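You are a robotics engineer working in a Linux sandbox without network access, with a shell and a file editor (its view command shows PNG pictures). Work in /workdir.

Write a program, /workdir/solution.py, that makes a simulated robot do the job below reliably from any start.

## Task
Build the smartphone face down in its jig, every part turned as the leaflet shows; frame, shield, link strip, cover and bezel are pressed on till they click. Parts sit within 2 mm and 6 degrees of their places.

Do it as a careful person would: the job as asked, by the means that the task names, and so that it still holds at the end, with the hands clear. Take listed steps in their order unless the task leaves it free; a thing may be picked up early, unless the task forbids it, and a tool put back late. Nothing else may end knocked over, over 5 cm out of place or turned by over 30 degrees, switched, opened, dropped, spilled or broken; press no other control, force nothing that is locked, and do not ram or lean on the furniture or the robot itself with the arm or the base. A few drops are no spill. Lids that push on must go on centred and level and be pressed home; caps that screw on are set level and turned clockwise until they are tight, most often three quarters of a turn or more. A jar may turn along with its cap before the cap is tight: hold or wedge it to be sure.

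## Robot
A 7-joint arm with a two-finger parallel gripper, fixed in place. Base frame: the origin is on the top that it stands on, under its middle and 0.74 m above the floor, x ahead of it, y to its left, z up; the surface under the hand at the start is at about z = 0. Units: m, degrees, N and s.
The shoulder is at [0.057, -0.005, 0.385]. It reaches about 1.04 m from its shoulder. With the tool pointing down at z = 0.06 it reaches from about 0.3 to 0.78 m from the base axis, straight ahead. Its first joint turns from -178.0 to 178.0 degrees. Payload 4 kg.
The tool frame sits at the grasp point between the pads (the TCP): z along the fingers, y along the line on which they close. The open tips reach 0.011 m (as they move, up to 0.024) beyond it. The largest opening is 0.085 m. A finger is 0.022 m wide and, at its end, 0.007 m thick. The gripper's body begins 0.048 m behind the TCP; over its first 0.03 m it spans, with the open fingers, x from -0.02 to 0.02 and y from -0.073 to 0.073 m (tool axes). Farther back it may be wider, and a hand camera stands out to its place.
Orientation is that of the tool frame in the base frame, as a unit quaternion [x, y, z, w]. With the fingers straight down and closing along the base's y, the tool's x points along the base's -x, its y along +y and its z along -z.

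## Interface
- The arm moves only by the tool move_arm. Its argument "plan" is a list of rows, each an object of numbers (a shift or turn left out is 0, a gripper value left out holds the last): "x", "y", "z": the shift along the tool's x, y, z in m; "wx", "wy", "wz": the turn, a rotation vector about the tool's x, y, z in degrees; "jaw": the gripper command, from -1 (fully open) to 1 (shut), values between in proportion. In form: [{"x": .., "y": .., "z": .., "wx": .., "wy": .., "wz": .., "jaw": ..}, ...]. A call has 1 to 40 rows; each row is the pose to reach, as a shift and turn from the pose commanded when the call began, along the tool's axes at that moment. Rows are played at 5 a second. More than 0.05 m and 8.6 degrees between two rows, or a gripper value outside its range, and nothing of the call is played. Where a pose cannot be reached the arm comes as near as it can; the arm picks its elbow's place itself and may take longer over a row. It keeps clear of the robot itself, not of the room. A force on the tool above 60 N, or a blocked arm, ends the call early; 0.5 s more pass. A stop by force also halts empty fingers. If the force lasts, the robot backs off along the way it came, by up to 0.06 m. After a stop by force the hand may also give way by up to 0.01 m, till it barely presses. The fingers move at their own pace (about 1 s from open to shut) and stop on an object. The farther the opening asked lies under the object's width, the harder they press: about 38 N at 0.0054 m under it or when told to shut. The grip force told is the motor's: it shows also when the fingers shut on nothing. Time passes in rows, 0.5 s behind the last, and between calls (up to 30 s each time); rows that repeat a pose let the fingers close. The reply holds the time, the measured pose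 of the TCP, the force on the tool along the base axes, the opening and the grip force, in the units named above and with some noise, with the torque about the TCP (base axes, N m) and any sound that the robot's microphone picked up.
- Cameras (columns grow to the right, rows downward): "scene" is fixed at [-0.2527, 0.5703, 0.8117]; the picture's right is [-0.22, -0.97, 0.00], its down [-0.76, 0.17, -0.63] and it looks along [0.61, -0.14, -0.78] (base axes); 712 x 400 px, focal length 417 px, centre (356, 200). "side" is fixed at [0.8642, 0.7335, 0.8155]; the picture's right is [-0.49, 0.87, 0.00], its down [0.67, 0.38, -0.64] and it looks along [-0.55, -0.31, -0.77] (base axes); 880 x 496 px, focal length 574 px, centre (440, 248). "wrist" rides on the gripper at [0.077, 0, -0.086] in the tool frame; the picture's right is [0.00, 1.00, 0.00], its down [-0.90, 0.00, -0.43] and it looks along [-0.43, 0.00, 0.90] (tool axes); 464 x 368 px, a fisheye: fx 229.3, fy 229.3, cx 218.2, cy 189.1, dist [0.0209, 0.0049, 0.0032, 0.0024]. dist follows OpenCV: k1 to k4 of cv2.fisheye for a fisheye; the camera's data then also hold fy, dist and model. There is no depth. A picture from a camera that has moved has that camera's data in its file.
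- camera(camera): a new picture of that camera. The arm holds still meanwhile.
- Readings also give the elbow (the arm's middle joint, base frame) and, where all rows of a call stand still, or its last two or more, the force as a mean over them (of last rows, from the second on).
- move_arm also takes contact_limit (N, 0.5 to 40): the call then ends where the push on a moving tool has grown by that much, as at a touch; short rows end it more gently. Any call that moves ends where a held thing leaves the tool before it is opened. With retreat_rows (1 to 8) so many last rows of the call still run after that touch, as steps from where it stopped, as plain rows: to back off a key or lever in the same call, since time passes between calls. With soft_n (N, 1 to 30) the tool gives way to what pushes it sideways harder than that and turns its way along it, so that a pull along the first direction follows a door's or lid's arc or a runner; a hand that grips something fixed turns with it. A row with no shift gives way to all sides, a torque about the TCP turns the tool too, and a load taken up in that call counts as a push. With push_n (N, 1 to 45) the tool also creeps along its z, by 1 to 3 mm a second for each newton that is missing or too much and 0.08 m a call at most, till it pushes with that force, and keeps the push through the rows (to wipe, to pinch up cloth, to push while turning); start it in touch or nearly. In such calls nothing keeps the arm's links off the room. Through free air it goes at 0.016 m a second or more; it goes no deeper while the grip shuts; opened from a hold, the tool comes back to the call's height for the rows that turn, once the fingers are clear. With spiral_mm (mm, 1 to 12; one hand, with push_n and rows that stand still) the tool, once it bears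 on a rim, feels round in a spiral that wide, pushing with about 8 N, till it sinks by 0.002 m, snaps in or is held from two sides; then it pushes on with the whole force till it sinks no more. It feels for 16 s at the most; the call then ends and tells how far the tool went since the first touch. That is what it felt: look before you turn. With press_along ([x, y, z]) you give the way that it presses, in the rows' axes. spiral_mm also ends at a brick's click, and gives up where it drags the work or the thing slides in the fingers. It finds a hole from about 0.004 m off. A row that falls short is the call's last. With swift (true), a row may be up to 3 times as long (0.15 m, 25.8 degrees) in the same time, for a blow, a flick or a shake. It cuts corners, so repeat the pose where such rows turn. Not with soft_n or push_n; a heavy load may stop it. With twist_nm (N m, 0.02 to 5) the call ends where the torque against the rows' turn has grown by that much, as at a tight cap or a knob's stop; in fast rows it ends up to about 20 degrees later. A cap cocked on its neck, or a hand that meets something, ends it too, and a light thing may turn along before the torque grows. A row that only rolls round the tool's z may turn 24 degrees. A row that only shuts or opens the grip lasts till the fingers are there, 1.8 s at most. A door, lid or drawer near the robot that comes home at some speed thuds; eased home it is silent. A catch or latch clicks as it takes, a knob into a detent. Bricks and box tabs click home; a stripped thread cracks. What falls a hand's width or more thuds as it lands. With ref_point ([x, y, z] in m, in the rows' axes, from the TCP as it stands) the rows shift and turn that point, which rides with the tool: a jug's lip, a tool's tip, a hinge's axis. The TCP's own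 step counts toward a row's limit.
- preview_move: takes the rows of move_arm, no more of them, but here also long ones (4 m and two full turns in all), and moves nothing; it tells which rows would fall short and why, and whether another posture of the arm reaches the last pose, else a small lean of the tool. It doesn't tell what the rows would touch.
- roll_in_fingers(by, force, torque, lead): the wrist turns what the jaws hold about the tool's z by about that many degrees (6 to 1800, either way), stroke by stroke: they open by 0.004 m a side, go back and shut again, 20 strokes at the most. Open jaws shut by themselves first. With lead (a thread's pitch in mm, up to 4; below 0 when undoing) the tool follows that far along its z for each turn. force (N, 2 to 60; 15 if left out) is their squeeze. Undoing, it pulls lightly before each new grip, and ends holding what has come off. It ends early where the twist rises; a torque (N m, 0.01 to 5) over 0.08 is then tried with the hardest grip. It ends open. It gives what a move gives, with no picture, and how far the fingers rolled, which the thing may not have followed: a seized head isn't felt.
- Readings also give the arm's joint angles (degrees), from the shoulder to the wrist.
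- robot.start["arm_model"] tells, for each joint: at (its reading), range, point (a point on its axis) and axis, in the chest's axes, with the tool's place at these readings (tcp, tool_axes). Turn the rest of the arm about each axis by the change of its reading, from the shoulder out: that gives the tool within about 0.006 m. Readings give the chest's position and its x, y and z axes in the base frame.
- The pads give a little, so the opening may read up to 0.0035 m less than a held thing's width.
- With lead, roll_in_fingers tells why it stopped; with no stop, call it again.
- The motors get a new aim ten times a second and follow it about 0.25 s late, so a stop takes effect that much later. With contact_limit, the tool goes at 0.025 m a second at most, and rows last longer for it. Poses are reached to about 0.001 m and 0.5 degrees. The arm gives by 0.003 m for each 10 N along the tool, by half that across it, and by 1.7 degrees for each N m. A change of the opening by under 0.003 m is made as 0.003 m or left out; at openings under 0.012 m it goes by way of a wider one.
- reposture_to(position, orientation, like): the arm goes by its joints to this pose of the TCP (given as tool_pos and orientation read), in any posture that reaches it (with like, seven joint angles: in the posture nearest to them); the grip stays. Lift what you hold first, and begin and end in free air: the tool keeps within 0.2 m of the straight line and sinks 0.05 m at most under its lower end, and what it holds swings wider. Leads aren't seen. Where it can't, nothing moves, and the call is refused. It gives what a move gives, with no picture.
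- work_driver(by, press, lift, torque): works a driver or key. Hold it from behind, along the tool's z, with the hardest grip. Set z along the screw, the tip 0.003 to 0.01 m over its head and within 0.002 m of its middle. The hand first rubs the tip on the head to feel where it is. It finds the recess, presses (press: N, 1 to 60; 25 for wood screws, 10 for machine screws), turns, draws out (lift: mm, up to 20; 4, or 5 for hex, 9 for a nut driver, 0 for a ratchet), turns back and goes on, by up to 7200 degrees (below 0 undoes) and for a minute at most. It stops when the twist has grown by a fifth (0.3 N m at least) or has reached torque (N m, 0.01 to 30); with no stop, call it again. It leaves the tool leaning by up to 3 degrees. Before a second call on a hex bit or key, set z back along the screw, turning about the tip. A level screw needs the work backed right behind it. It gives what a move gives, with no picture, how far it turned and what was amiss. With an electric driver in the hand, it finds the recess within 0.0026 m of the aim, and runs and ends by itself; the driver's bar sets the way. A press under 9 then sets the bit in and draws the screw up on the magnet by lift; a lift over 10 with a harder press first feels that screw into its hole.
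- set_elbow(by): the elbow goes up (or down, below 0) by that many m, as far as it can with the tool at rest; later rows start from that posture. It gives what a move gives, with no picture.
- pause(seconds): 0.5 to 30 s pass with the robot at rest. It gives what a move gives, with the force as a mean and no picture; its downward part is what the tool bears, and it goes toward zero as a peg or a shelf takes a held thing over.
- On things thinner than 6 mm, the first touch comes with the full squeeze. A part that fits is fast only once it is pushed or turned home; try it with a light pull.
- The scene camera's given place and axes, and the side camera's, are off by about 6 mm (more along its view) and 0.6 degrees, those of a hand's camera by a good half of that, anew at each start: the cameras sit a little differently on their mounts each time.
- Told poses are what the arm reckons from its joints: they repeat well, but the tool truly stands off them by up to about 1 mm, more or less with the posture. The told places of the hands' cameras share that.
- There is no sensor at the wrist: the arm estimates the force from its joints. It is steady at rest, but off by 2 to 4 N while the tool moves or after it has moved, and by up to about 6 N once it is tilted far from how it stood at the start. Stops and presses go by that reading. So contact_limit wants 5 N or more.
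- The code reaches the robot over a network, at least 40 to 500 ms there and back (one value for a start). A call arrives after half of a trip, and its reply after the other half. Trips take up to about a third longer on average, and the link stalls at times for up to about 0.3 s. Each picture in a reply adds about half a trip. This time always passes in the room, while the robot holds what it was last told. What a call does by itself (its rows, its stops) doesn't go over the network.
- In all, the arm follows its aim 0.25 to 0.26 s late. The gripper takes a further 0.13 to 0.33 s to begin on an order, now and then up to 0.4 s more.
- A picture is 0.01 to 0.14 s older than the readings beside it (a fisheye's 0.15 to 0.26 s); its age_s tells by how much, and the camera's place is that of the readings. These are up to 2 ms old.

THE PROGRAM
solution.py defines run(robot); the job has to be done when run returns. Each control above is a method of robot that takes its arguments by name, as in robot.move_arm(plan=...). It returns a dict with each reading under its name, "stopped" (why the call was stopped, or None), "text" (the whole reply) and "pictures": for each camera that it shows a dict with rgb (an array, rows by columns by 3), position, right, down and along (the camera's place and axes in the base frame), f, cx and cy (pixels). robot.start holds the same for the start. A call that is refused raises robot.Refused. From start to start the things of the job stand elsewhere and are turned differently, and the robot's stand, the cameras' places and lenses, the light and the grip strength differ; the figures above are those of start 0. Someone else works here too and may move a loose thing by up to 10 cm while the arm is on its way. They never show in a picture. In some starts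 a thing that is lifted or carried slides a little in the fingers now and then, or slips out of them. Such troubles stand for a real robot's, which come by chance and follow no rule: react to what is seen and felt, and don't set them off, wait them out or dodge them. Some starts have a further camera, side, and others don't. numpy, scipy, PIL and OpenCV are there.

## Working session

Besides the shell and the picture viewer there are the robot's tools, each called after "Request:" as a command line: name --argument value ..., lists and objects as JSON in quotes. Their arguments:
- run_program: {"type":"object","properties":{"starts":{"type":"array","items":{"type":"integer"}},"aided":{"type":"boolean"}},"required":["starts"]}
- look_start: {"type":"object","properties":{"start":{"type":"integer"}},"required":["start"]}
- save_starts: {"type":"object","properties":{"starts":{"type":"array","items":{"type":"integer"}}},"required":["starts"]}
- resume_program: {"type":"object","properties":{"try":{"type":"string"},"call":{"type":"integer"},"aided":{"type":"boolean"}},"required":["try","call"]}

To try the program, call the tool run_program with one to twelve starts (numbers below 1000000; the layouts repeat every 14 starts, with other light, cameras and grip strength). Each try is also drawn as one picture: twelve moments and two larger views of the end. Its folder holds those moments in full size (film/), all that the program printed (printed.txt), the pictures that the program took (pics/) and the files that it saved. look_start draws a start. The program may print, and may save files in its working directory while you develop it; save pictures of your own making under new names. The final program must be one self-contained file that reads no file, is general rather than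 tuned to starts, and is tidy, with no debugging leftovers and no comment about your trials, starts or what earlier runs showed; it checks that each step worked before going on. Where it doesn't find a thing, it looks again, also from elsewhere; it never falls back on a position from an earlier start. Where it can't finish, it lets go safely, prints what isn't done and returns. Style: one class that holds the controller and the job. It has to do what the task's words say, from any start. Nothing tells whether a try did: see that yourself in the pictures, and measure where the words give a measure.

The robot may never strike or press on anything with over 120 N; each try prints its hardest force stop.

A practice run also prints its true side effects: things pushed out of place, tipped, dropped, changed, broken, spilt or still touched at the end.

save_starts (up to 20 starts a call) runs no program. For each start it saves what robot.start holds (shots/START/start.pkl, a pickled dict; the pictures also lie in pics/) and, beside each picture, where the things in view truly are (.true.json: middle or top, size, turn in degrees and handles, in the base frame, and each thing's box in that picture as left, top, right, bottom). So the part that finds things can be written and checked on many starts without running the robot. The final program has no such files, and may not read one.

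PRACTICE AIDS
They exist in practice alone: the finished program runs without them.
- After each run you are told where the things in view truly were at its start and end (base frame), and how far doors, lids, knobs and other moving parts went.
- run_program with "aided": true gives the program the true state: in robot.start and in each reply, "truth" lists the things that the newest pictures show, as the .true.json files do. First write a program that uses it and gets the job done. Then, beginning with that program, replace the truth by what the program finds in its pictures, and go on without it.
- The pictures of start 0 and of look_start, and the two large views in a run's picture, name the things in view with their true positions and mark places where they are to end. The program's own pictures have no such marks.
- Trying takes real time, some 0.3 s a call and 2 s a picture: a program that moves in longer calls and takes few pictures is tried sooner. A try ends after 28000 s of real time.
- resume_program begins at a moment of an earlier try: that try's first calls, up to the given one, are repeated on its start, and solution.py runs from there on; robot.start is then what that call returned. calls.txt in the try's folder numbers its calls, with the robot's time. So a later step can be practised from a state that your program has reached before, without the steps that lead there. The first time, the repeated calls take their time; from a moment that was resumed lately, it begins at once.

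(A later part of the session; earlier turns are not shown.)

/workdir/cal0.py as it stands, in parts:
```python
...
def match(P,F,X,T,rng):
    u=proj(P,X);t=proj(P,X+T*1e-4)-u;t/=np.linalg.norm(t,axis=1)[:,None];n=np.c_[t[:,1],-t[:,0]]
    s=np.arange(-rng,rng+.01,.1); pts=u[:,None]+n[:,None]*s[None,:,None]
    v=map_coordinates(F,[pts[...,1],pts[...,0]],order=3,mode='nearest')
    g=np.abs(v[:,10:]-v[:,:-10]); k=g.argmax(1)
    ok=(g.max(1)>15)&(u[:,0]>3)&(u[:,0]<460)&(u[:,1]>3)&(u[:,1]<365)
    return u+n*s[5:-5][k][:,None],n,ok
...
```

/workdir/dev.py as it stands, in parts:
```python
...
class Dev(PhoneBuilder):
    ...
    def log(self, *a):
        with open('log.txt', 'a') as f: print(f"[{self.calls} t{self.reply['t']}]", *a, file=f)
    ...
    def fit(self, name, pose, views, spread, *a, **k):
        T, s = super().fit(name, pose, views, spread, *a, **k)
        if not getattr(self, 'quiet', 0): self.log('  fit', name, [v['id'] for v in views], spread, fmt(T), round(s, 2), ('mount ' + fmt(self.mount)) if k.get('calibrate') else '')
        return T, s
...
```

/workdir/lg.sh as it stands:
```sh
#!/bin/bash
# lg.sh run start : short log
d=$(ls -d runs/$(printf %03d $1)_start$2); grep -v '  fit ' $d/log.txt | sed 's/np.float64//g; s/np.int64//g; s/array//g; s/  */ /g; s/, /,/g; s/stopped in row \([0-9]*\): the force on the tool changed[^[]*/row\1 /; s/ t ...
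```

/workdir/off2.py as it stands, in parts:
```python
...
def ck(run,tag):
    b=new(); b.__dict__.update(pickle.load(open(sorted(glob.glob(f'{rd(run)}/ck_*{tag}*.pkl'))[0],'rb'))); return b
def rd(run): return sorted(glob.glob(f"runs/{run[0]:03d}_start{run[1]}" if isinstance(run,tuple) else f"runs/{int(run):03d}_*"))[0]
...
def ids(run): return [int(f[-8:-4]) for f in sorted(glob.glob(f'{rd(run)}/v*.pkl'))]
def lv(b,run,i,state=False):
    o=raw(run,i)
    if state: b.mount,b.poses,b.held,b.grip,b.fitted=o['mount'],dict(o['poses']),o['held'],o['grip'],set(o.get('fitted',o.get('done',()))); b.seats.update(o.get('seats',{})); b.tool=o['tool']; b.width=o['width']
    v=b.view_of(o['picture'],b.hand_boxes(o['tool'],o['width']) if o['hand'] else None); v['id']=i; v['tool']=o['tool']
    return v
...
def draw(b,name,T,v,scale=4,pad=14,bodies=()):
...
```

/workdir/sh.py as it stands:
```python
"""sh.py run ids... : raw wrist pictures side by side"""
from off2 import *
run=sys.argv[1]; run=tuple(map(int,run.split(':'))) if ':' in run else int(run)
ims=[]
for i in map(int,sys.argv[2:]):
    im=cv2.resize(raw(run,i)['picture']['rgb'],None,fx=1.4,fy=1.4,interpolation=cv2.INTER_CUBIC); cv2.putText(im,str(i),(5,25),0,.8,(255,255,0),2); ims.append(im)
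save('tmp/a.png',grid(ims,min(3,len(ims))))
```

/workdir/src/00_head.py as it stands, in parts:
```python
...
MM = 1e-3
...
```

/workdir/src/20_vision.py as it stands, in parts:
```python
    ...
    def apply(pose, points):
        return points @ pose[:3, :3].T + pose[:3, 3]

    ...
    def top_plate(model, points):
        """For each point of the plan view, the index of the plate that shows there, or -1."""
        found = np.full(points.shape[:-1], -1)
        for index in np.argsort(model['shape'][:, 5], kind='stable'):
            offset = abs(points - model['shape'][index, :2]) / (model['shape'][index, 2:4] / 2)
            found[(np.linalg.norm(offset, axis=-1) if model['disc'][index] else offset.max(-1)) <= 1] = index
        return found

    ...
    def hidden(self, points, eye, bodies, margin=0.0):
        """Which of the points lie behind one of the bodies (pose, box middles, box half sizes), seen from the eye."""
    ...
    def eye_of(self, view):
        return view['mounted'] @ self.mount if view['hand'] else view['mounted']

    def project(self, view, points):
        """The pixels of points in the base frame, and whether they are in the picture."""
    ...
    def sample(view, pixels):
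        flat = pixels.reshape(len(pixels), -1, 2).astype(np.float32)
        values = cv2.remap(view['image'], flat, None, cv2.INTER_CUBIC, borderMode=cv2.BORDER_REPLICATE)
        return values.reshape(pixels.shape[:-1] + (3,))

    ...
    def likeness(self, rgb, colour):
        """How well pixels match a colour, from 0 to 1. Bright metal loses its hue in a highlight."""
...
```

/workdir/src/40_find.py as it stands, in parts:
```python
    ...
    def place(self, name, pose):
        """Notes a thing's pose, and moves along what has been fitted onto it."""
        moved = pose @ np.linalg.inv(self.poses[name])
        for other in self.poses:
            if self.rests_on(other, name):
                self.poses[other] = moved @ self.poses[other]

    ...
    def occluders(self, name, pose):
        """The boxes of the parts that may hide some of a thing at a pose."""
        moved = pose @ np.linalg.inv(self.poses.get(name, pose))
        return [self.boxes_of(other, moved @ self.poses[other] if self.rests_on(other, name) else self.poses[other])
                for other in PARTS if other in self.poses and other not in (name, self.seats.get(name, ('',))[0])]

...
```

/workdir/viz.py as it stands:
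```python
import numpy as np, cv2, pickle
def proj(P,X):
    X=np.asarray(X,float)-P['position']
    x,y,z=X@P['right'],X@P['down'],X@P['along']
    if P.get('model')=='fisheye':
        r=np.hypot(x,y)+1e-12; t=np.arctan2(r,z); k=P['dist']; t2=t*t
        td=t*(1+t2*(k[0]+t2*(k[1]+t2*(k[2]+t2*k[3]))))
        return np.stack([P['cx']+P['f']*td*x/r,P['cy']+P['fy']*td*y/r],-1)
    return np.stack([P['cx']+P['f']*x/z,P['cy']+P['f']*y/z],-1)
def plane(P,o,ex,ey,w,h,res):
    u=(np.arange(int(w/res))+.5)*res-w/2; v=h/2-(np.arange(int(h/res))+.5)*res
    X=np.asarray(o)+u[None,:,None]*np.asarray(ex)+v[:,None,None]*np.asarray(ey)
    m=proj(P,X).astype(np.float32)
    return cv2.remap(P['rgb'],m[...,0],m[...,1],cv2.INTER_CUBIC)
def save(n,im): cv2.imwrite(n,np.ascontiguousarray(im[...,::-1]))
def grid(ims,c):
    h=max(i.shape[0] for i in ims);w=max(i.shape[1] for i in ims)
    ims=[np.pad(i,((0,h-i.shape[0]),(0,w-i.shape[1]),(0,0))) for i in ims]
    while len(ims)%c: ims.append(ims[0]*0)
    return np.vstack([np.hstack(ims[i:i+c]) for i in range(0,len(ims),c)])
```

```bash
cd /workdir; W=170 ./lg.sh 33 5 | sed -n '/===== earpiece/,/===== main board/p' | cut -c1-150 | grep -v refused | head -70
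```

```text
[382] ===== earpiece
[390] RATING earpiece 1.02 [525.32,29.8,10.85] [137.5,-0.0,-0.0]
[390] PLAN earpiece [525.38,29.75,11.06] [137.5,-0.0,-0.0] hold [0.0,0.0,26.77] [0.0,0.0,0.0] cost 0.8390 width 0.0147 bite 0.0012
[395] last look [0.07,0.1,0.0] [0.3,-0.0,0.0] 0.9996567647405119
[397] at grip [-0.4,0.26,-0.07] [0.3,0.0,-0.1]
[398] closed [-0.33,0.33,-0.07] [-0.3,0.0,-0.1] 0.0144 13.2 [-0.21 1.07 0.35]
[403] grip [-0.65,0.83,-0.01] [0.2,0.3,0.0] 0.42 9
[406] grip [0.57,0.43,0.0] [0.1,0.3,0.0] 0.34 9
[406] TROUBLE the earpiece slipped out of the fingers
[414] RATING earpiece 0.0 [527.92,-178.59,8.06] [135.0,0.0,0.0]
[426] RATING earpiece 0.01 [527.51,28.2,12.85] [138.5,3.1,94.4]
[432] RATING earpiece 0.0 [528.02,-176.69,9.06] [135.0,0.0,0.0]
[456] RATING earpiece 0.29 [395.98,224.03,9.42] [97.9,1.0,0.2]
[463] RATING earpiece 0.25 [396.16,237.3,14.46] [108.0,21.2,5.1]
[501] RATING earpiece 0.2 [509.52,-160.2,20.92] [47.3,22.2,-3.2]
[508] RATING earpiece 0.16 [399.06,235.45,16.19] [105.9,-8.0,-0.2]
[514] RATING earpiece 0.44 [582.61,-74.66,8.16] [135.0,0.0,0.2]
[514] awkward None None
[514] TROUBLE the fingers find no room at the earpiece
[521] RATING earpiece 0.48 [582.08,-75.32,11.67] [135.1,-0.0,0.0]
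[521] awkward None None
[521] TROUBLE the fingers find no room at the earpiece
[528] RATING earpiece 0.51 [582.6,-75.06,12.6] [135.1,-0.0,0.0]
[528] awkward None None
[528] TROUBLE the fingers find no room at the earpiece
[535] RATING earpiece 0.42 [586.43,-72.39,19.89] [134.7,0.0,-0.0]
[535] awkward None None
[536] SLIDE earpiece [4.3 5.6 0. ] 0 [586.43,-72.39,49.93] [134.7,0.0,0.0]
[540] ! move_arm row7 ["stopped in row 7: the force on the tool changed by as much as was asked; the commanded pose now lies on the row's line,as far 
[541] slid [-0.44,0.61,0.8] [-0.1,-0.1,-0.0] [-0.2 0.2 0.6]
[550] RATING earpiece 0.45 [585.23,-70.23,16.34] [128.5,-16.3,-34.2]
[550] awkward None None
[551] SLIDE earpiece [-2.7 6.5 0. ] -30 [583.46,-73.42,45.14] [-146.5,0.0,0.0]
[555] ! move_arm row6 ["stopped in row 6: the force on the tool changed by as much as was asked; the commanded pose now lies on the row's line,as far 
[556] slid [-0.69,-0.09,0.2] [-0.2,0.0,-0.3] [1.4 0.3 1. ]
[565] RATING earpiece 0.3 [592.53,-65.58,10.31] [135.4,1.8,19.0]
[577] RATING earpiece 0.98 [535.73,-179.35,25.23] [135.5,-0.0,-0.0]
[577] MISFIT earpiece [0.4,-0.49,-0.13] [0.0,-1.3,-1.1] rise 0.24
[577] ===== battery
[585] RATING battery 0.75 [395.03,231.7,7.08] [-79.1,-6.8,-12.6]
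[585] PLAN battery [394.1,231.67,8.76] [-78.9,-6.8,-12.6] hold [0.0,0.0,22.0] [90.0,0.0,0.0] cost 1.9669 width 0.0521 bite 0.0012
[590] last look [0.04,-0.27,-0.0] [-0.1,0.0,0.0] 0.8441751553128539
[592] at grip [-0.18,-0.14,-0.08] [-0.0,-0.1,-0.2]
[595] closed [-0.53,0.01,-0.07] [0.1,-0.1,-0.2] 0.0528 19.6 [-1.25 0.1 0.73]
[600] grip [-0.43,2.92,0.12] [-0.8,0.1,6.4] 0.49 1
[603] grip [0.65,0.23,0.15] [-0.1,-0.1,1.0] 0.54 1
[604] above rim 2.5 drop 2.3 [0.18,-0.47,3.8] [0.2,-0.1,-0.1]
[606] TROUBLE the battery slipped out of the fingers
[607] ! move_arm stopped in row 3: the held thing left the tool; the commanded pose is now the measured one ['stopped in row 3: the held thing left th
[614] RATING battery 0.08 [570.61,-132.58,8.04] [135.3,0.0,0.0]
[626] RATING battery 0.23 [581.71,-145.89,10.64] [135.1,-11.5,-0.7]
[633] RATING battery 0.01 [398.78,-78.74,0.87] [-131.7,-20.0,8.3]
[655] RATING battery 0.67 [574.62,-123.94,28.7] [135.6,1.8,-5.6]
[655] MISFIT battery [-3.83,-0.62,3.4] [1.0,2.9,-5.4] rise 7.3
[655] NUDGE battery
[656] SLIDE battery [-3.1 2.3 -0. ] -1 [573.99,-124.15,57.19] [-163.8,0.0,0.0]
[659] ! move_arm row18 ["stopped in row 18: the force on the tool changed by as much as was asked; the commanded pose now lies on the row's line,as fa
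[660] slid [-0.92,-0.47,0.5] [-0.6,-0.1,-0.2] [-0.1 -0.7 0.1]
[670] RATING battery 0.65 [570.97,-121.27,25.8] [134.7,0.0,-0.0]
[670] MISFIT battery [0.33,0.26,-0.54] [0.1,0.2,-0.1] rise -0.39
[670] ===== main board
```

```bash
cd /workdir; python3 sh.py 33:5 406 411 414 $(ls runs/033_start5/v06[01]*.pkl | sed -E 's/.*v0*([0-9]+).pkl/\1/' | sed -n '2p;3p;4p' | tr '\n' ' ')
```

```text
(no output)
```

View /workdir/tmp/a.png

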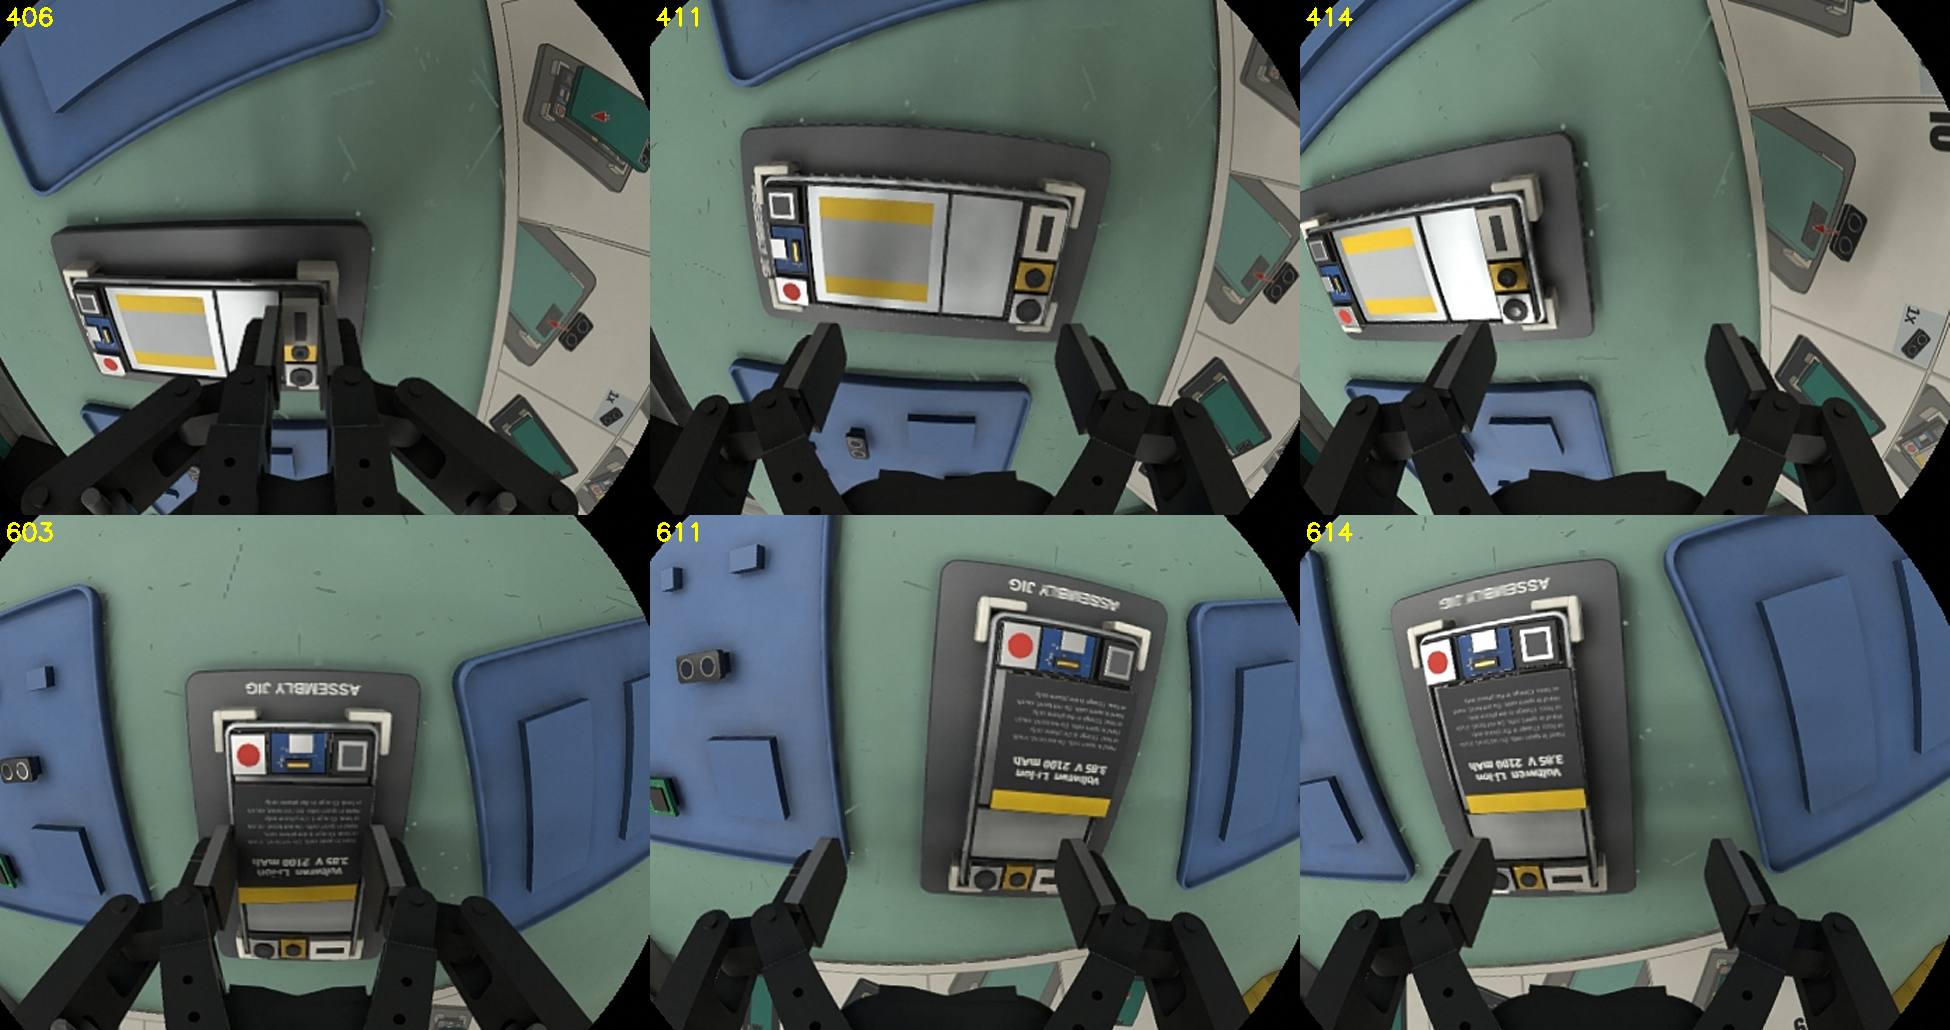

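```bash
cd /workdir; grep -h RATING runs/033_start*/log.txt | sed -E 's/.*RATING ([a-z ]*) ([0-9.]*) .*/\1:\2/' | awk -F: '{a[$1]=a[$1]" "$2} END{for(k in a) print k":"a[k]}' | cut -c1-330; W=150 ./lg.sh 33 8 | sed -n '/===== main board/,/===== shield/p' | grep -v refused | head -24;  W=150 ./lg.sh 33 8 | grep -n -E 'main board' | tail -22
```

```text
battery: 0.93 0.78 0.77 0.76 0.77 0.75 0.08 0.23 0.01 0.67 0.65 0.95 0.78 0.79 0.75 0.68 0.72 0.66 0.73 0.66 0.85 0.64
gold camera: 0.4 0.42 0.53 0.49 0.49 0.46 0.6 0.41 0.45 0.6 0.53 0.59
silver camera: 0.9 0.88 0.95 0.88 0.92 0.8 0.91 0.79 0.97 0.87 0.89 0.86 0.89 0.89 0.87 0.93 0.88 0.91 0.88
display: 0.85 0.89 0.88 0.75 0.7 0.7 0.78 0.8 0.86 0.7 0.73 0.73 0.74 0.71 0.73 0.67
loudspeaker: 0.9 0.78 0.88 0.76 0.93 0.79 0.79 0.76 0.85 0.68
bezel: 0.65 0.39 0.44 0.35 0.41 0.33 0.4 0.58 0.37 0.4 0.66 0.54 0.27 0.14 0.22 0.1 0.17 0.16 0.14 0.17 0.15 0.58
earpiece: 0.94 0.87 1.02 0.0 0.01 0.0 0.29 0.25 0.2 0.16 0.44 0.48 0.51 0.42 0.45 0.3 0.98 0.96 0.93 0.96 0.9 0.79 0.8
main board: 0.72 0.66 0.76 0.35 0.8 0.8 0.79 0.69 0.53 0.28 0.01 0.06 0.01 0.02 0.03 0.08 0.14 0.01 0.36 0.38 0.75 0.66 0.71 0.73 0.7 0.71 0.69 0.68 0.63 0.54 0.25 0.01 0.05 0.01 0.04 0.02 0.0 0.05 0.03 0.24 0.01 0.04 0.0 0.03 0.03 0.01 0.48 0.51 0.73 0.69 0.65 0.69 0.67
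motor: 0.86 0.0 0.11 0.0 0.1 0.0 0.95 0.1 0.0 0.02 0.11 0.0 0.0 0.0 0.11 0.0 0.16 0.0 0.0 0.1 0.0 0.13 0.1 0.0 0.08 0.16 0.0 0.04 0.1 0.0 0.16 0.0 0.11 0.08 0.16 0.85 0.08 0.09 0.1 0.1 0.08 0.0 0.1 0.01 0.04 0.08 0.11 0.07 0.06 0.11 0.0 0.1 0.0 0.08 0.08 0.09 0.1 0.1 0.07 0.01 0.11 0.07 0.0 0.07 0.1 0.06 0.1 0.0 0.05 0.1 0.0 0.0
shield: 0.82 0.86 0.89 1.03 0.92 1.02 0.98 0.96 0.88 0.9 0.59 0.86 0.84 0.93 0.94 0.91 0.93
frame: 0.72 0.78 0.7 0.78 0.71 0.74 0.73 0.76 0.81 0.77 0.76 0.71 0.71 0.73 0.67 0.73 0.75 0.74 0.72 0.77
link strip: 0.81 0.66 0.8 0.71 0.59 0.82 0.68 0.59 0.83 0.75 0.76 0.57 0.66 0.7 0.56 0.68
charging board: 0.39 0.36 0.45 0.44 0.46 0.04 0.57 0.44 0.41 0.38 0.39 0.42 0.34
cover: 0.88 0.91 0.9 0.88 0.82 0.77 0.85 0.87 0.85 0.83 0.84 0.81 0.8 0.88 0.8 0.79 0.81 0.83 0.91 0.91 0.92 0.81 0.76 0.71 0.76 0.81 0.89 0.87
[511] ===== main board
[523] RATING main board 0.68 [296.33,146.57,11.32] [134.9,0.0,0.0]
[525] PLAN main board [296.31,146.67,10.87] [134.9,0.0,0.0] hold [0.0,0.0,23.8] [0.0,0.0,0.0] cost 0.9373 width 0.0262 bite 0.0012
[530] last look [-0.34,0.21,0.0] [-0.0,0.0,0.0] 0.8356373492778622
[532] at grip [-0.08,0.2,-0.13] [0.1,0.1,-0.3]
[533] closed [-0.08,0.06,-0.23] [0.1,0.1,-0.3] 0.0264 9.1 [-0.82 0.83 2.44]
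[538] grip [0.41,0.0,0.02] [-0.3,-0.5,-0.0] 0.43 9
[541] grip [-0.04,0.29,0.19] [-0.1,1.2,0.0] 0.43 9
[542] above rim 0.0 drop 0.1 [-0.05,-0.3,1.98] [-0.3,0.2,-0.2]
[547] down [0.07,0.37,0.9] [-0.3,0.1,-0.0] [1.98 1.14 5.12]
[557] RATING main board 0.63 [494.87,9.99,30.01] [134.4,-0.0,-0.0]
[557] MISFIT main board [0.1,-0.31,-0.8] [-0.3,2.6,0.2] rise 0.42
[557] ===== shield
[2301] ===== main board
[2309] RATING main board 0.54 [497.67,8.07,30.13] [136.6,-0.0,-0.0]
[2309] PLAN main board [497.25,7.67,31.81] [136.9,-0.0,-0.0] hold [0.0,2.36,20.5] [-90.0,0.0,0.0] cost 3.4904 width 0.0523 bite 0.0012
[2313] last look [-0.52,0.47,-0.0] [-0.7,0.0,0.0] 0.5705644069362561
[2315] at grip [-0.1,-0.08,0.31] [-0.0,0.0,-0.0]
[2316] closed [-0.17,-0.15,0.21] [-0.0,0.0,-0.0] 0.0524 6.2 [-1.76 1.83 2.03]
[2321] grip [-1.39,0.25,-0.2] [-0.2,0.2,0.3] 0.45 1
[2324] grip [-0.1,0.24,-0.07] [-0.1,0.1,0.6] 0.46 1
[2325] above rim 2.5 drop 2.7 [0.07,0.13,4.21] [0.1,-0.1,-0.0]
[2330] down [-0.31,0.31,3.22] [-0.1,-0.0,-0.1] [-0.62 1.32 3.25]
[2340] RATING main board 0.25 [473.19,-9.62,26.68] [136.7,0.0,-0.0]
204:[2358] RATING main board 0.01 [302.93,143.34,10.47] [131.8,13.9,-49.4]
205:[2364] RATING main board 0.05 [525.22,58.06,19.52] [26.3,32.1,-18.7]
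206:[2393] RATING main board 0.01 [270.74,117.42,11.75] [-156.4,-5.9,3.2]
207:[2399] RATING main board 0.04 [520.79,80.82,12.65] [-37.5,11.5,-18.8]
208:[2405] RATING main board 0.02 [551.69,28.83,7.84] [84.8,6.7,-23.0]
209:[2447] RATING main board 0.0 [278.75,115.97,10.18] [118.2,-11.2,-31.6]
210:[2454] RATING main board 0.05 [506.78,75.61,15.7] [45.9,8.8,-20.3]
211:[2460] RATING main board 0.03 [468.66,24.63,3.6] [-131.4,-0.0,0.0]
212:[2460] TROUBLE the main board is nowhere to be seen
213:[2467] RATING main board 0.24 [473.11,-10.08,27.12] [135.3,-0.0,-0.0]
214:[2484] RATING main board 0.01 [276.3,120.4,16.5] [3.3,-27.5,31.4]
215:[2491] RATING main board 0.04 [507.74,42.81,25.71] [26.9,-26.1,21.5]
216:[2518] RATING main board 0.0 [302.41,143.75,9.9] [141.9,14.5,-12.4]
217:[2527] RATING main board 0.03 [564.71,22.15,20.06] [124.7,2.4,18.2]
218:[2533] RATING main board 0.03 [433.15,-32.55,24.75] [123.9,13.8,36.1]
219:[2575] RATING main board 0.01 [289.23,103.31,11.68] [-21.6,-27.0,52.9]
220:[2587] RATING main board 0.48 [472.87,-10.04,26.71] [135.2,-0.0,-0.0]
221:[2587] MISFIT main board [0.24,-1.75,1.65] [0.9,-0.8,-6.4] rise 3.47
222:[2587] NUDGE main board
223:[2588] SLIDE main board [-1.1 -1.4 -0. ] -1 [472.59,-10.18,56.05] [90.5,0.0,0.0]
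226:[2602] RATING main board 0.51 [470.87,-11.31,26.45] [134.5,-0.0,-0.0]
227:[2602] MISFIT main board [0.58,0.46,0.65] [0.3,-0.6,-0.9] rise 1.15
```

```bash
cd /workdir; cat > t7.py <<'E'
from off2 import *
import re
def cases(run,name):
    out=[]
    for l in open(rd(run)+'/log.txt'):
        m=re.match(r'\[(\d+) t[\d.]+\] RATING '+name+r' ([\d.]+) (\[.*?\]) (\[.*?\])',l)
        if m:
            i=int(m[1]); I=[k for k in ids(run) if k<=i][-2:]
            T=np.eye(4); T[:3,3]=np.array(eval(m[3]))*MM; T[:3,:3]=Rotation.from_euler('ZYX',eval(m[4]),degrees=True).as_matrix()
            out.append((I,float(m[2]),T))
    return out
def load(run,I):
    b=ck(run,'display'); V=[lv(b,run,i,True) for i in I]; return b,V
def breakdown(b,name,pose,views,bodies):
    model=b.models[name]
    grid = np.stack(np.meshgrid(*[np.linspace(-.46, .46, 31) * side for side in model['size'][:2]]), -1).reshape(-1, 2)
    plates = b.top_plate(model, grid)
    points = b.apply(pose, np.c_[grid, model['shape'][plates, 5] + .1 * MM])[plates >= 0]
    colours = np.array(model['colours'])[plates[plates >= 0]]
    s=''
    for c in sorted(set(colours)):
        R=[]
        for v in views:
            px,seen=b.project(v,points); seen&=~b.hidden(points,b.eye_of(v)[:3,3],list(bodies)+[v['hand']]); R.append(b.sample(v,px[None])[0][seen&(colours==c)])
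        R=np.vstack(R)
        if len(R): s+=f' {c}:{b.likeness(R,c).mean():.2f}{np.median(R,0).astype(int).tolist()}'
    return s
if __name__=='__main__':
  ims=[]
  for name,runs in (('bezel',[(33,9),(33,6),(33,8)]),('gold camera',[(33,5),(33,9)]),('charging board',[(33,5),(33,9)]),('main board',[(33,8)])):
    for run in runs:
        C=cases(run,name)
        for I,r,T in ([c for c in C if c[1]>.2][:1]+[c for c in C if c[1]>.2][-1:] if name!='main board' else [c for c in C if c[1]>.2][-5::2]):
            b,V=load(run,I); b.place(name,T); bod=b.occluders(name,T)
            _,sh=b.fit(name,T,V,(2,2,2,3,3,3),(2,2),bod)
            print(name,run,I,r,'share %.2f'%sh,breakdown(b,name,T,V,bod))
            ims.append(draw(b,name,T,V[0],300,8,bod))
  save('tmp/a.png',grid(ims,6))
E
python3 t7.py
```

```text
bezel (33, 9) [1232, 1236] 0.66 share 0.84  dark:0.78[57, 56, 57] grey:0.65[117, 117, 118]
bezel (33, 9) [1435, 1439] 0.58 share 0.75  dark:0.75[51, 52, 52] grey:0.60[108, 108, 107]
bezel (33, 6) [1109, 1112] 0.41 share 0.67  dark:0.77[40, 40, 41] grey:0.26[64, 63, 63]
bezel (33, 6) [1159, 1162] 0.4 share 0.68  dark:0.72[37, 39, 40] grey:0.25[66, 66, 67]
bezel (33, 8) [2677, 2681] 0.58 share 0.79  dark:0.81[51, 51, 53] grey:0.51[90, 90, 88]
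bezel (33, 8) [2721, 2724] 0.4 share 0.62  dark:0.71[51, 53, 53] grey:0.39[81, 82, 80]
gold camera (33, 5) [347, 350] 0.53 share 0.74  dark:0.41[54, 47, 39] gold:0.92[187, 156, 81]
gold camera (33, 5) [379, 382] 0.49 share 0.70  dark:0.41[46, 43, 39] gold:0.97[186, 153, 75]
gold camera (33, 9) [723, 726] 0.6 share 0.77  dark:0.49[61, 56, 49] gold:0.95[161, 137, 67]
gold camera (33, 9) [785, 789] 0.59 share 0.74  dark:0.49[59, 53, 48] gold:0.98[147, 121, 61]
charging board (33, 5) [215, 219] 0.45 share 0.78  blue:0.41[54, 70, 106] dark:0.36[53, 52, 47] gold:0.66[172, 157, 106] grey:0.98[189, 188, 194]
charging board (33, 5) [250, 253] 0.44 share 0.83  blue:0.34[40, 57, 85] dark:0.35[41, 40, 35] gold:0.80[154, 134, 84] grey:0.98[185, 184, 187]
charging board (33, 9) [228, 232] 0.42 share 0.71  blue:0.46[63, 84, 113] dark:0.34[64, 64, 56] gold:0.66[158, 144, 92] grey:0.96[168, 167, 179]
charging board (33, 9) [263, 267] 0.34 share 0.69  blue:0.31[63, 77, 104] dark:0.41[66, 63, 57] gold:0.51[155, 138, 101] grey:0.88[175, 179, 187]
main board (33, 8) [2306, 2309] 0.54 share 0.74  dark:0.73[57, 66, 54] green:0.54[60, 82, 58] grey:0.93[168, 176, 169]
main board (33, 8) [2464, 2467] 0.24 share 0.77  dark:0.73[46, 50, 46] green:0.55[53, 81, 56] grey:0.98[208, 206, 202]
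main board (33, 8) [2599, 2602] 0.51 share 0.66  dark:0.73[48, 57, 49] green:0.57[56, 86, 61] grey:0.98[198, 198, 193]
```

View /workdir/tmp/a.png

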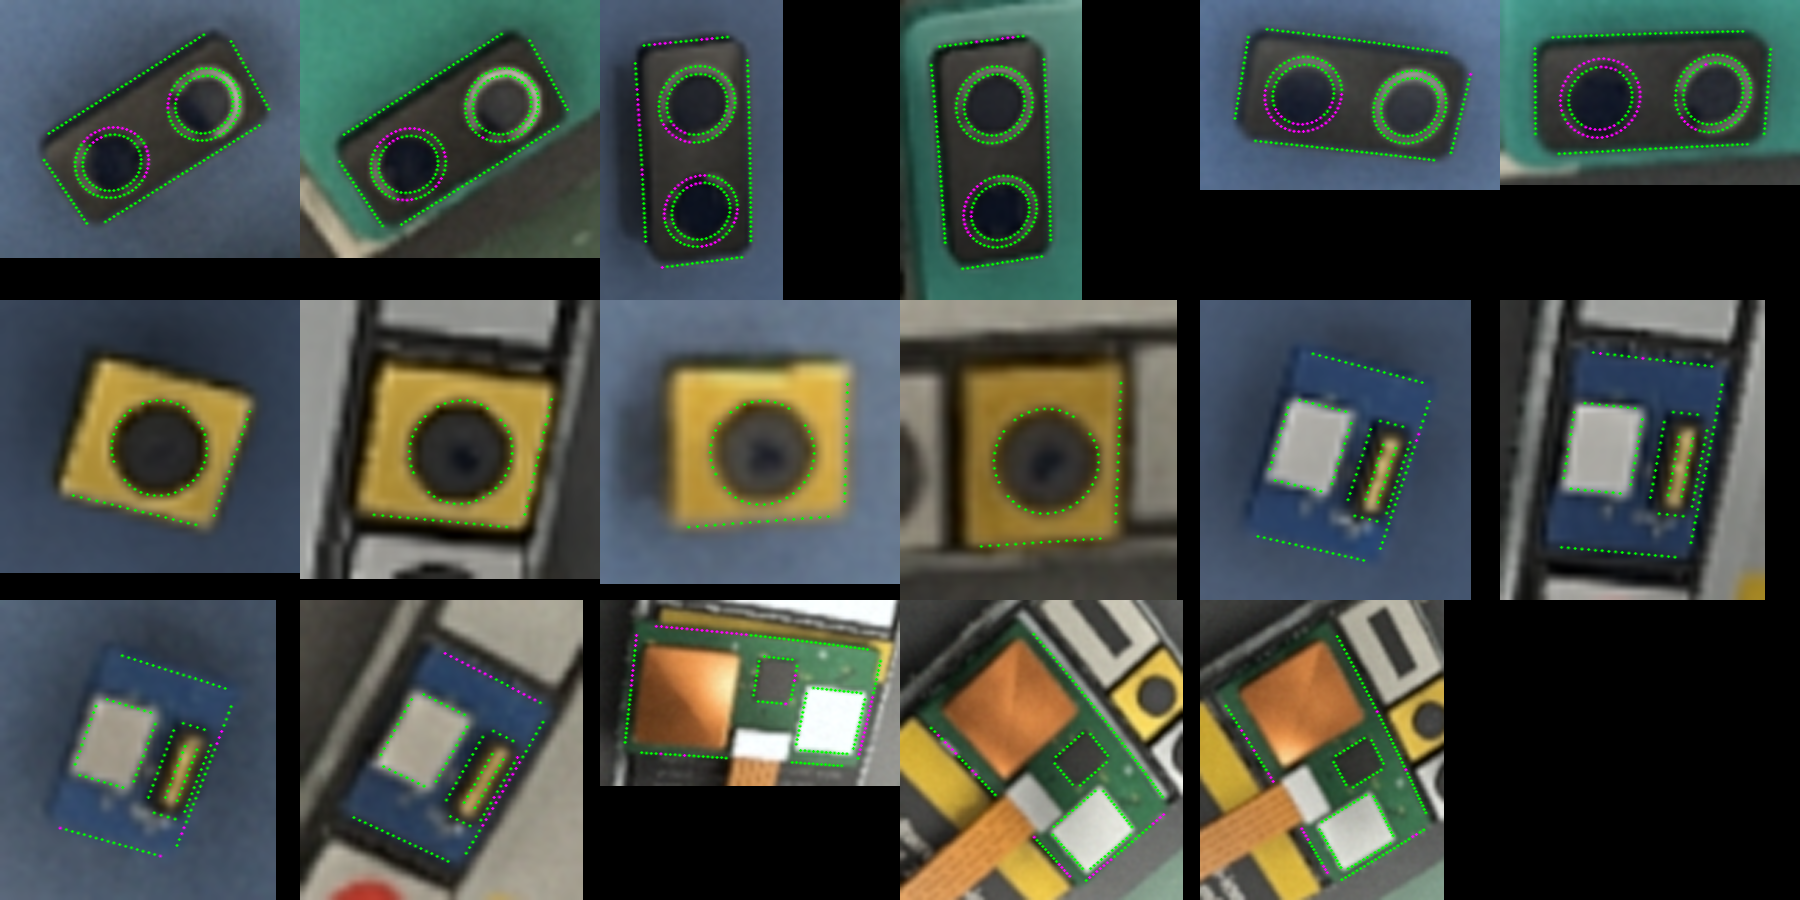

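```bash
cd /workdir; grep -h -E 'MISFIT|NUDGE' runs/033_start{5,6,8,9,12}/log.txt | sed -E 's/^[^]]*\] //; s/MISFIT //; s/, /,/g; s/ rise / r/' | awk '/NUDGE/{printf " <N>"; next}{printf "\n%s",$0}' | sort -s -k1,1 | awk '{k=$1; $1=""; if($2!~/\[/){k=k" "$2;$2=""}; a[k]=a[k]" |"$0} END{for(k in a) print k":"a[k]}' | sed 's/  */ /g' | cut -c1-900
```

```text
silver camera: | [-0.24,0.14,-0.31] [0.4,-0.3,0.8] r-0.18 | [0.21,-0.18,-0.25] [-1.8,-0.4,1.7] r0.0 | [-0.07,0.19,-0.43] [1.0,1.6,2.1] r0.04 | [0.01,-0.49,-0.27] [0.2,0.7,-0.7] r-0.1 | [-0.06,0.14,-0.34] [0.2,2.0,0.8] r0.01
gold camera: | [0.11,-1.05,0.19] [-1.4,-0.4,-5.8] r0.97 | [-0.05,-1.15,0.45] [-0.6,0.2,-6.1] r1.24 <N> | [0.46,-0.53,-0.62] [0.6,-1.3,-3.8] r0.01 | [0.63,-0.1,-0.98] [0.3,-1.8,-0.4] r-0.73 | [-1.7,-0.81,-0.3] [0.7,16.2,-8.1] r2.45 <N> | [0.62,-0.62,-0.37] [-0.5,-1.7,-2.4] r0.13 | [0.26,-0.09,-1.04] [0.8,-0.6,-0.1] r-0.97
battery: | [-3.83,-0.62,3.4] [1.0,2.9,-5.4] r7.3 <N> | [0.33,0.26,-0.54] [0.1,0.2,-0.1] r-0.39 | [-0.26,0.1,0.85] [0.1,0.6,-0.2] r1.22 | [-1.77,-0.01,0.76] [-0.4,-3.1,-2.8] r3.49 <N> | [-1.81,-0.37,0.84] [-0.0,-2.9,-2.0] r3.1 <N> | [-1.8,-0.4,0.84] [0.0,-3.0,-2.1] r3.18 <N> | [-1.86,-0.38,0.77] [-0.1,-2.4,-1.9] r2.78 <N> | [-1.83,-0.43,0.87] [-0.1,-3.2,-2.2] r3.38 <N> | [-1.83,-0.4,0.82] [0.0,-2.8,-2.1] r3.09 | [0.16,-0.21,0.08] [0.4,1.6,-0.2] r0.89 | [-0.21,0.43,1.08] [0.1,-0.6,-1.2] r1.89 <N> | [-0.04,-0.01,1.12] [-0.2,0.8,-0.6] r1.74 <N> | [0.14,-0.14,1.09] [-0.3,1.3,-1.2] r2.23 <N> | [0.13,-0.13,1.0] [-0.3,1.1,-0.7] r1.84
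display: | [-0.36,-0.13,0.07] [0.0,0.2,-0.1] r0.26 | [-0.2,-0.02,-0.37] [-0.0,-0.1,0.3] r-0.02 | [-0.51,0.04,-0.16] [0.1,0.2,0.1] r0.03 | [-0.22,-0.1,0.02] [-0.0,0.6,-0.1] r0.47 | [0.21,-0.25,-0.35] [0.0,0.1,-0.2] r-0.06
loudspeaker: | [-0.05,0.27,0.17] [0.6,-2.6,1.7] r0.72 | [-0.07,-0.14,0.1] [-0.4,0.9,0.4] r0.26 | [0.31,-0.07,0.07] [0.5,-1.4,0.7] r0.34 | [0.4,-0.17,0.36] [-1.1,-2.5,0.1] r0.69 | [0.21,-0.07,0.27] [0.8,-1.4,0.2] r0.48
earpiece: | [0.4,-0.49,-0.13] [0.0,-1.3,-1.1] r0.24 | [-0.11,-0.32,-0.7] [0.0,0.8,0.4] r-0.51 | [0.64,-0.16,-0.36] [0.0,-2.2,-2.0] r0.3 | [-0.32,-0.5,-0.7] [-0.6,1.0,-1.7] r-0.3 | [0.52,-0.93,-0.29] [-0.8,-2.4,-5.2] r0.8
bezel: | [-0.85,0.04,0.85] [-0.3,0.6,0.2] r1.03 | [-0.08,-0.23,0.63] [-0.3,-0.6,-0.0] r0.77 | [-0.08,1.07,1.37] [-0.1,0.6,3.8] r1.99 | [-0.11,0.15,0.08] [-0.3,0.5,0.0] r0.21 | [-0.29,0.3,1.62] [0.1,0.1,4.8] r2.24 | [-0.09,-0.26,0.29] [0.3,-0.4,-1.5] r0.59 | [-0.0,1.15,1.68] [0.6,0.6,6.5] r2.64 <N> | [0.19,0.11,1.58] [1.9,0.9,1.0] r1.93 | [-0.14,0.04,0.47] [1.3,0.8,-1.1] r0.83
motor: | [0.02,-0.54,-0.46] [-1.2,0.4,-1.9] r-0.17 | [0.04,-0.37,0.55] [-0.7,-0.8,-1.1] r0.77 | [-0.07,0.21,-0.28] [0.8,2.1,-0.0] r-0.04 | [0.14,-0.02,0.14] [-0.1,-2.7,0.4] r0.49 | [-0.16,-0.14,0.12] [0.7,1.9,0.0] r0.33
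main board: | [1.08,2.08,0.8] [-0.1,-0.4,1.7] r1.39 <N> | [0.78,0.09,0.47] [0.1,-0.9,1.1] r1.15 | [0.2,0.19,0.47] [-0.7,-2.2,1.6] r1.83 <N> | [-0.03,-0.23,0.74] [0.0,-1.2,2.6] r1.85 <N> | [0.26,-0.2,1.16] [0.2,0.4,2.1] r1.81 | [-0.41,-0.59,-0.58] [-0.2,-0.7,-0.3] r-0.19 | [0.28,0.94,0.27] [-0.9,-2.7,2.7] r2.1 <N> | [0.0,0.18,0.38] [-0.9,-2.6,1.2] r1.84 <N> | [0.08,0.4,0.07] [-0.7,-3.2,3.0] r2.23 <N> | [0.06,0.24,0.04] [-0.8,-2.9,1.2] r1.62 | [0.1,-0.31,-0.8] [-0.3,2.6,0.2] r0.42 | [0.24,-1.75,1.65] [0.9,-0.8,-6.4] r3.47 <N> | [0.58,0.46,0.65] [0.3,-0.6,-0.9] r1.15 | [-0.21,0.79,-0.15] [0.2,-2.4,2.8] r1.56 <N> | [0.52,0.56,-0.01] [0.6,-2.3,2.5] r1.61 | [0.38,0.41,0.05] [-0.4,-1.2,2.9] r1.26 | [0.31,0.25,-0.62] [-0.0,-1.8,0.4] r0.29 | [0.4,0.02,0.23] [-0.4,-1.2,1.4] r1.09
 : | 
shield: | [-0.07,0.04,0.71] [-3.7,-0.5,-0.9] r0.95 <N> | [0.16,0.32,0.2] [-1.4,-0.5,0.5] r0.37 | [0.19,0.27,-0.64] [-2.0,0.2,0.9] r-0.45 | [-0.13,0.66,1.18] [-0.5,0.7,-0.4] r1.37 | [-0.16,0.69,0.33] [-0.1,2.5,-0.5] r0.83 | [-0.17,-0.26,1.11] [-0.7,0.7,-0.3] r1.28 | [-0.23,-0.09,-0.09] [-1.1,0.2,0.3] r0.0 | [0.09,0.37,0.5] [0.2,-0.5,0.8] r0.71 | [0.26,0.33,-0.58] [0.2,-0.5,1.5] r-0.25 | [-0.11,0.65,0.79] [-0.2,-0.1,1.0] r0.98 | [0.19,0.13,-0.63] [0.2,-0.4,1.2] r-0.37
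frame: | [0.09,0.57,0.42] [0.5,-1.3,0.3] r1.43 | [0.15,0.13,-0.38] [0.1,-0.2,0.3] r-0.0 | [0.06,0.4,0.74] [0.0,-0.5,-0.4] r1.44 | [0.09,1.38,-0.42] [0.0,-0.3,-0.4] r0.22 <N> | [-0.4,0.75,-0.52] [0.1,-0.3,-0.4] r0.05 | [0.21,0.14,0.24] [-0.1,-0.6,-0.1] r0.65 | [-0.14,-0.87,-1.19] [-0.3,0.0,-0.4] r-0.74 | [0.02,-0.77,0.29] [0.2,0.0,0.0] r0.35 | [-0.44,-0.96,-1.27] [-0.3,-0.3,-0.2] r-0.9 | [-0.25,0.39,0.7] [-0.2,1.1,0.4] r1.67 | [-0.08,1.62,0.27] [-0.3,0.9,-1.0] r1.79 <N> | [-0.27,0.33,-0.15] [-0.2,0.2,-0.2] r0.17
link strip: | [0.43,-0.15,0.98] [1.6,1.3,-0.2] r1.24 | [0.87,0.12,-1.17] [2.0,-1.7,0.4] r-0.75 | [-0.19,0.39,1.28] [-0.3,1.3,-0.4] r1.64 | [-0.36,0.13,-0.02] [-0.9,-2.8,-0.0] r0.3 | [0.19,0.2,1.47] [-0.5,0.4,-0.5] r1.81 | [-0.12,0.11,0.04] [-1.3,-4.1,0.4] r0.7 | [-0.25,-0.06,1.51] [0.2,1.4,-0.6] r2.04 | [0.1,0.13,-0.5] [0.1,-3.0,0.2] r-0.06 | [-0.05,-0.04,1.15] [-0.6,0.8,-0.5] r1.58 | [0.22,0.05,-0.41] [-0.5,-1.1,-0.1] r-0.24
charging board: | [-0.0,-0.1,-0.08] [0.7,1.8,1.8] r0.46 | [-0.05,0.06,-0.12] [1.0,2.2,1.5] r0.47 | [0.08,-0.06,-0.31] [0.3,2.0,2.1] r0.31 | [-0.04,0.2,-0.22] [0.2,1.4,-0.1] r0.04 | [0.03,-0.01,0.09] [1.7,1.3,2.0] r0.58
cover: | [0.43,-0.67,1.42] [0.3,-0.3,0.5] r2.11 | [0.45,-0.56,0.44] [0.1,-0.7,0.4] r1.22 | [-0.39,0.13,1.59] [0.1,0.6,0.7] r2.63 | [0.05,0.1,0.49] [0.3,0.8,0.6] r1.53 <N> | [-0.15,-0.09,-0.07] [0.0,0.6,0.5] r0.8 | [-0.44,-0.76,0.97] [0.1,0.3,0.6] r1.79 | [-0.67,-0.94,-0.6] [0.1,0.8,0.6] r0.53 | [-0.11,0.22,1.13] [-0.5,-0.4,0.7] r2.1 | [0.6,-0.14,0.33] [-0.3,-0.6,0.5] r1.24
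```

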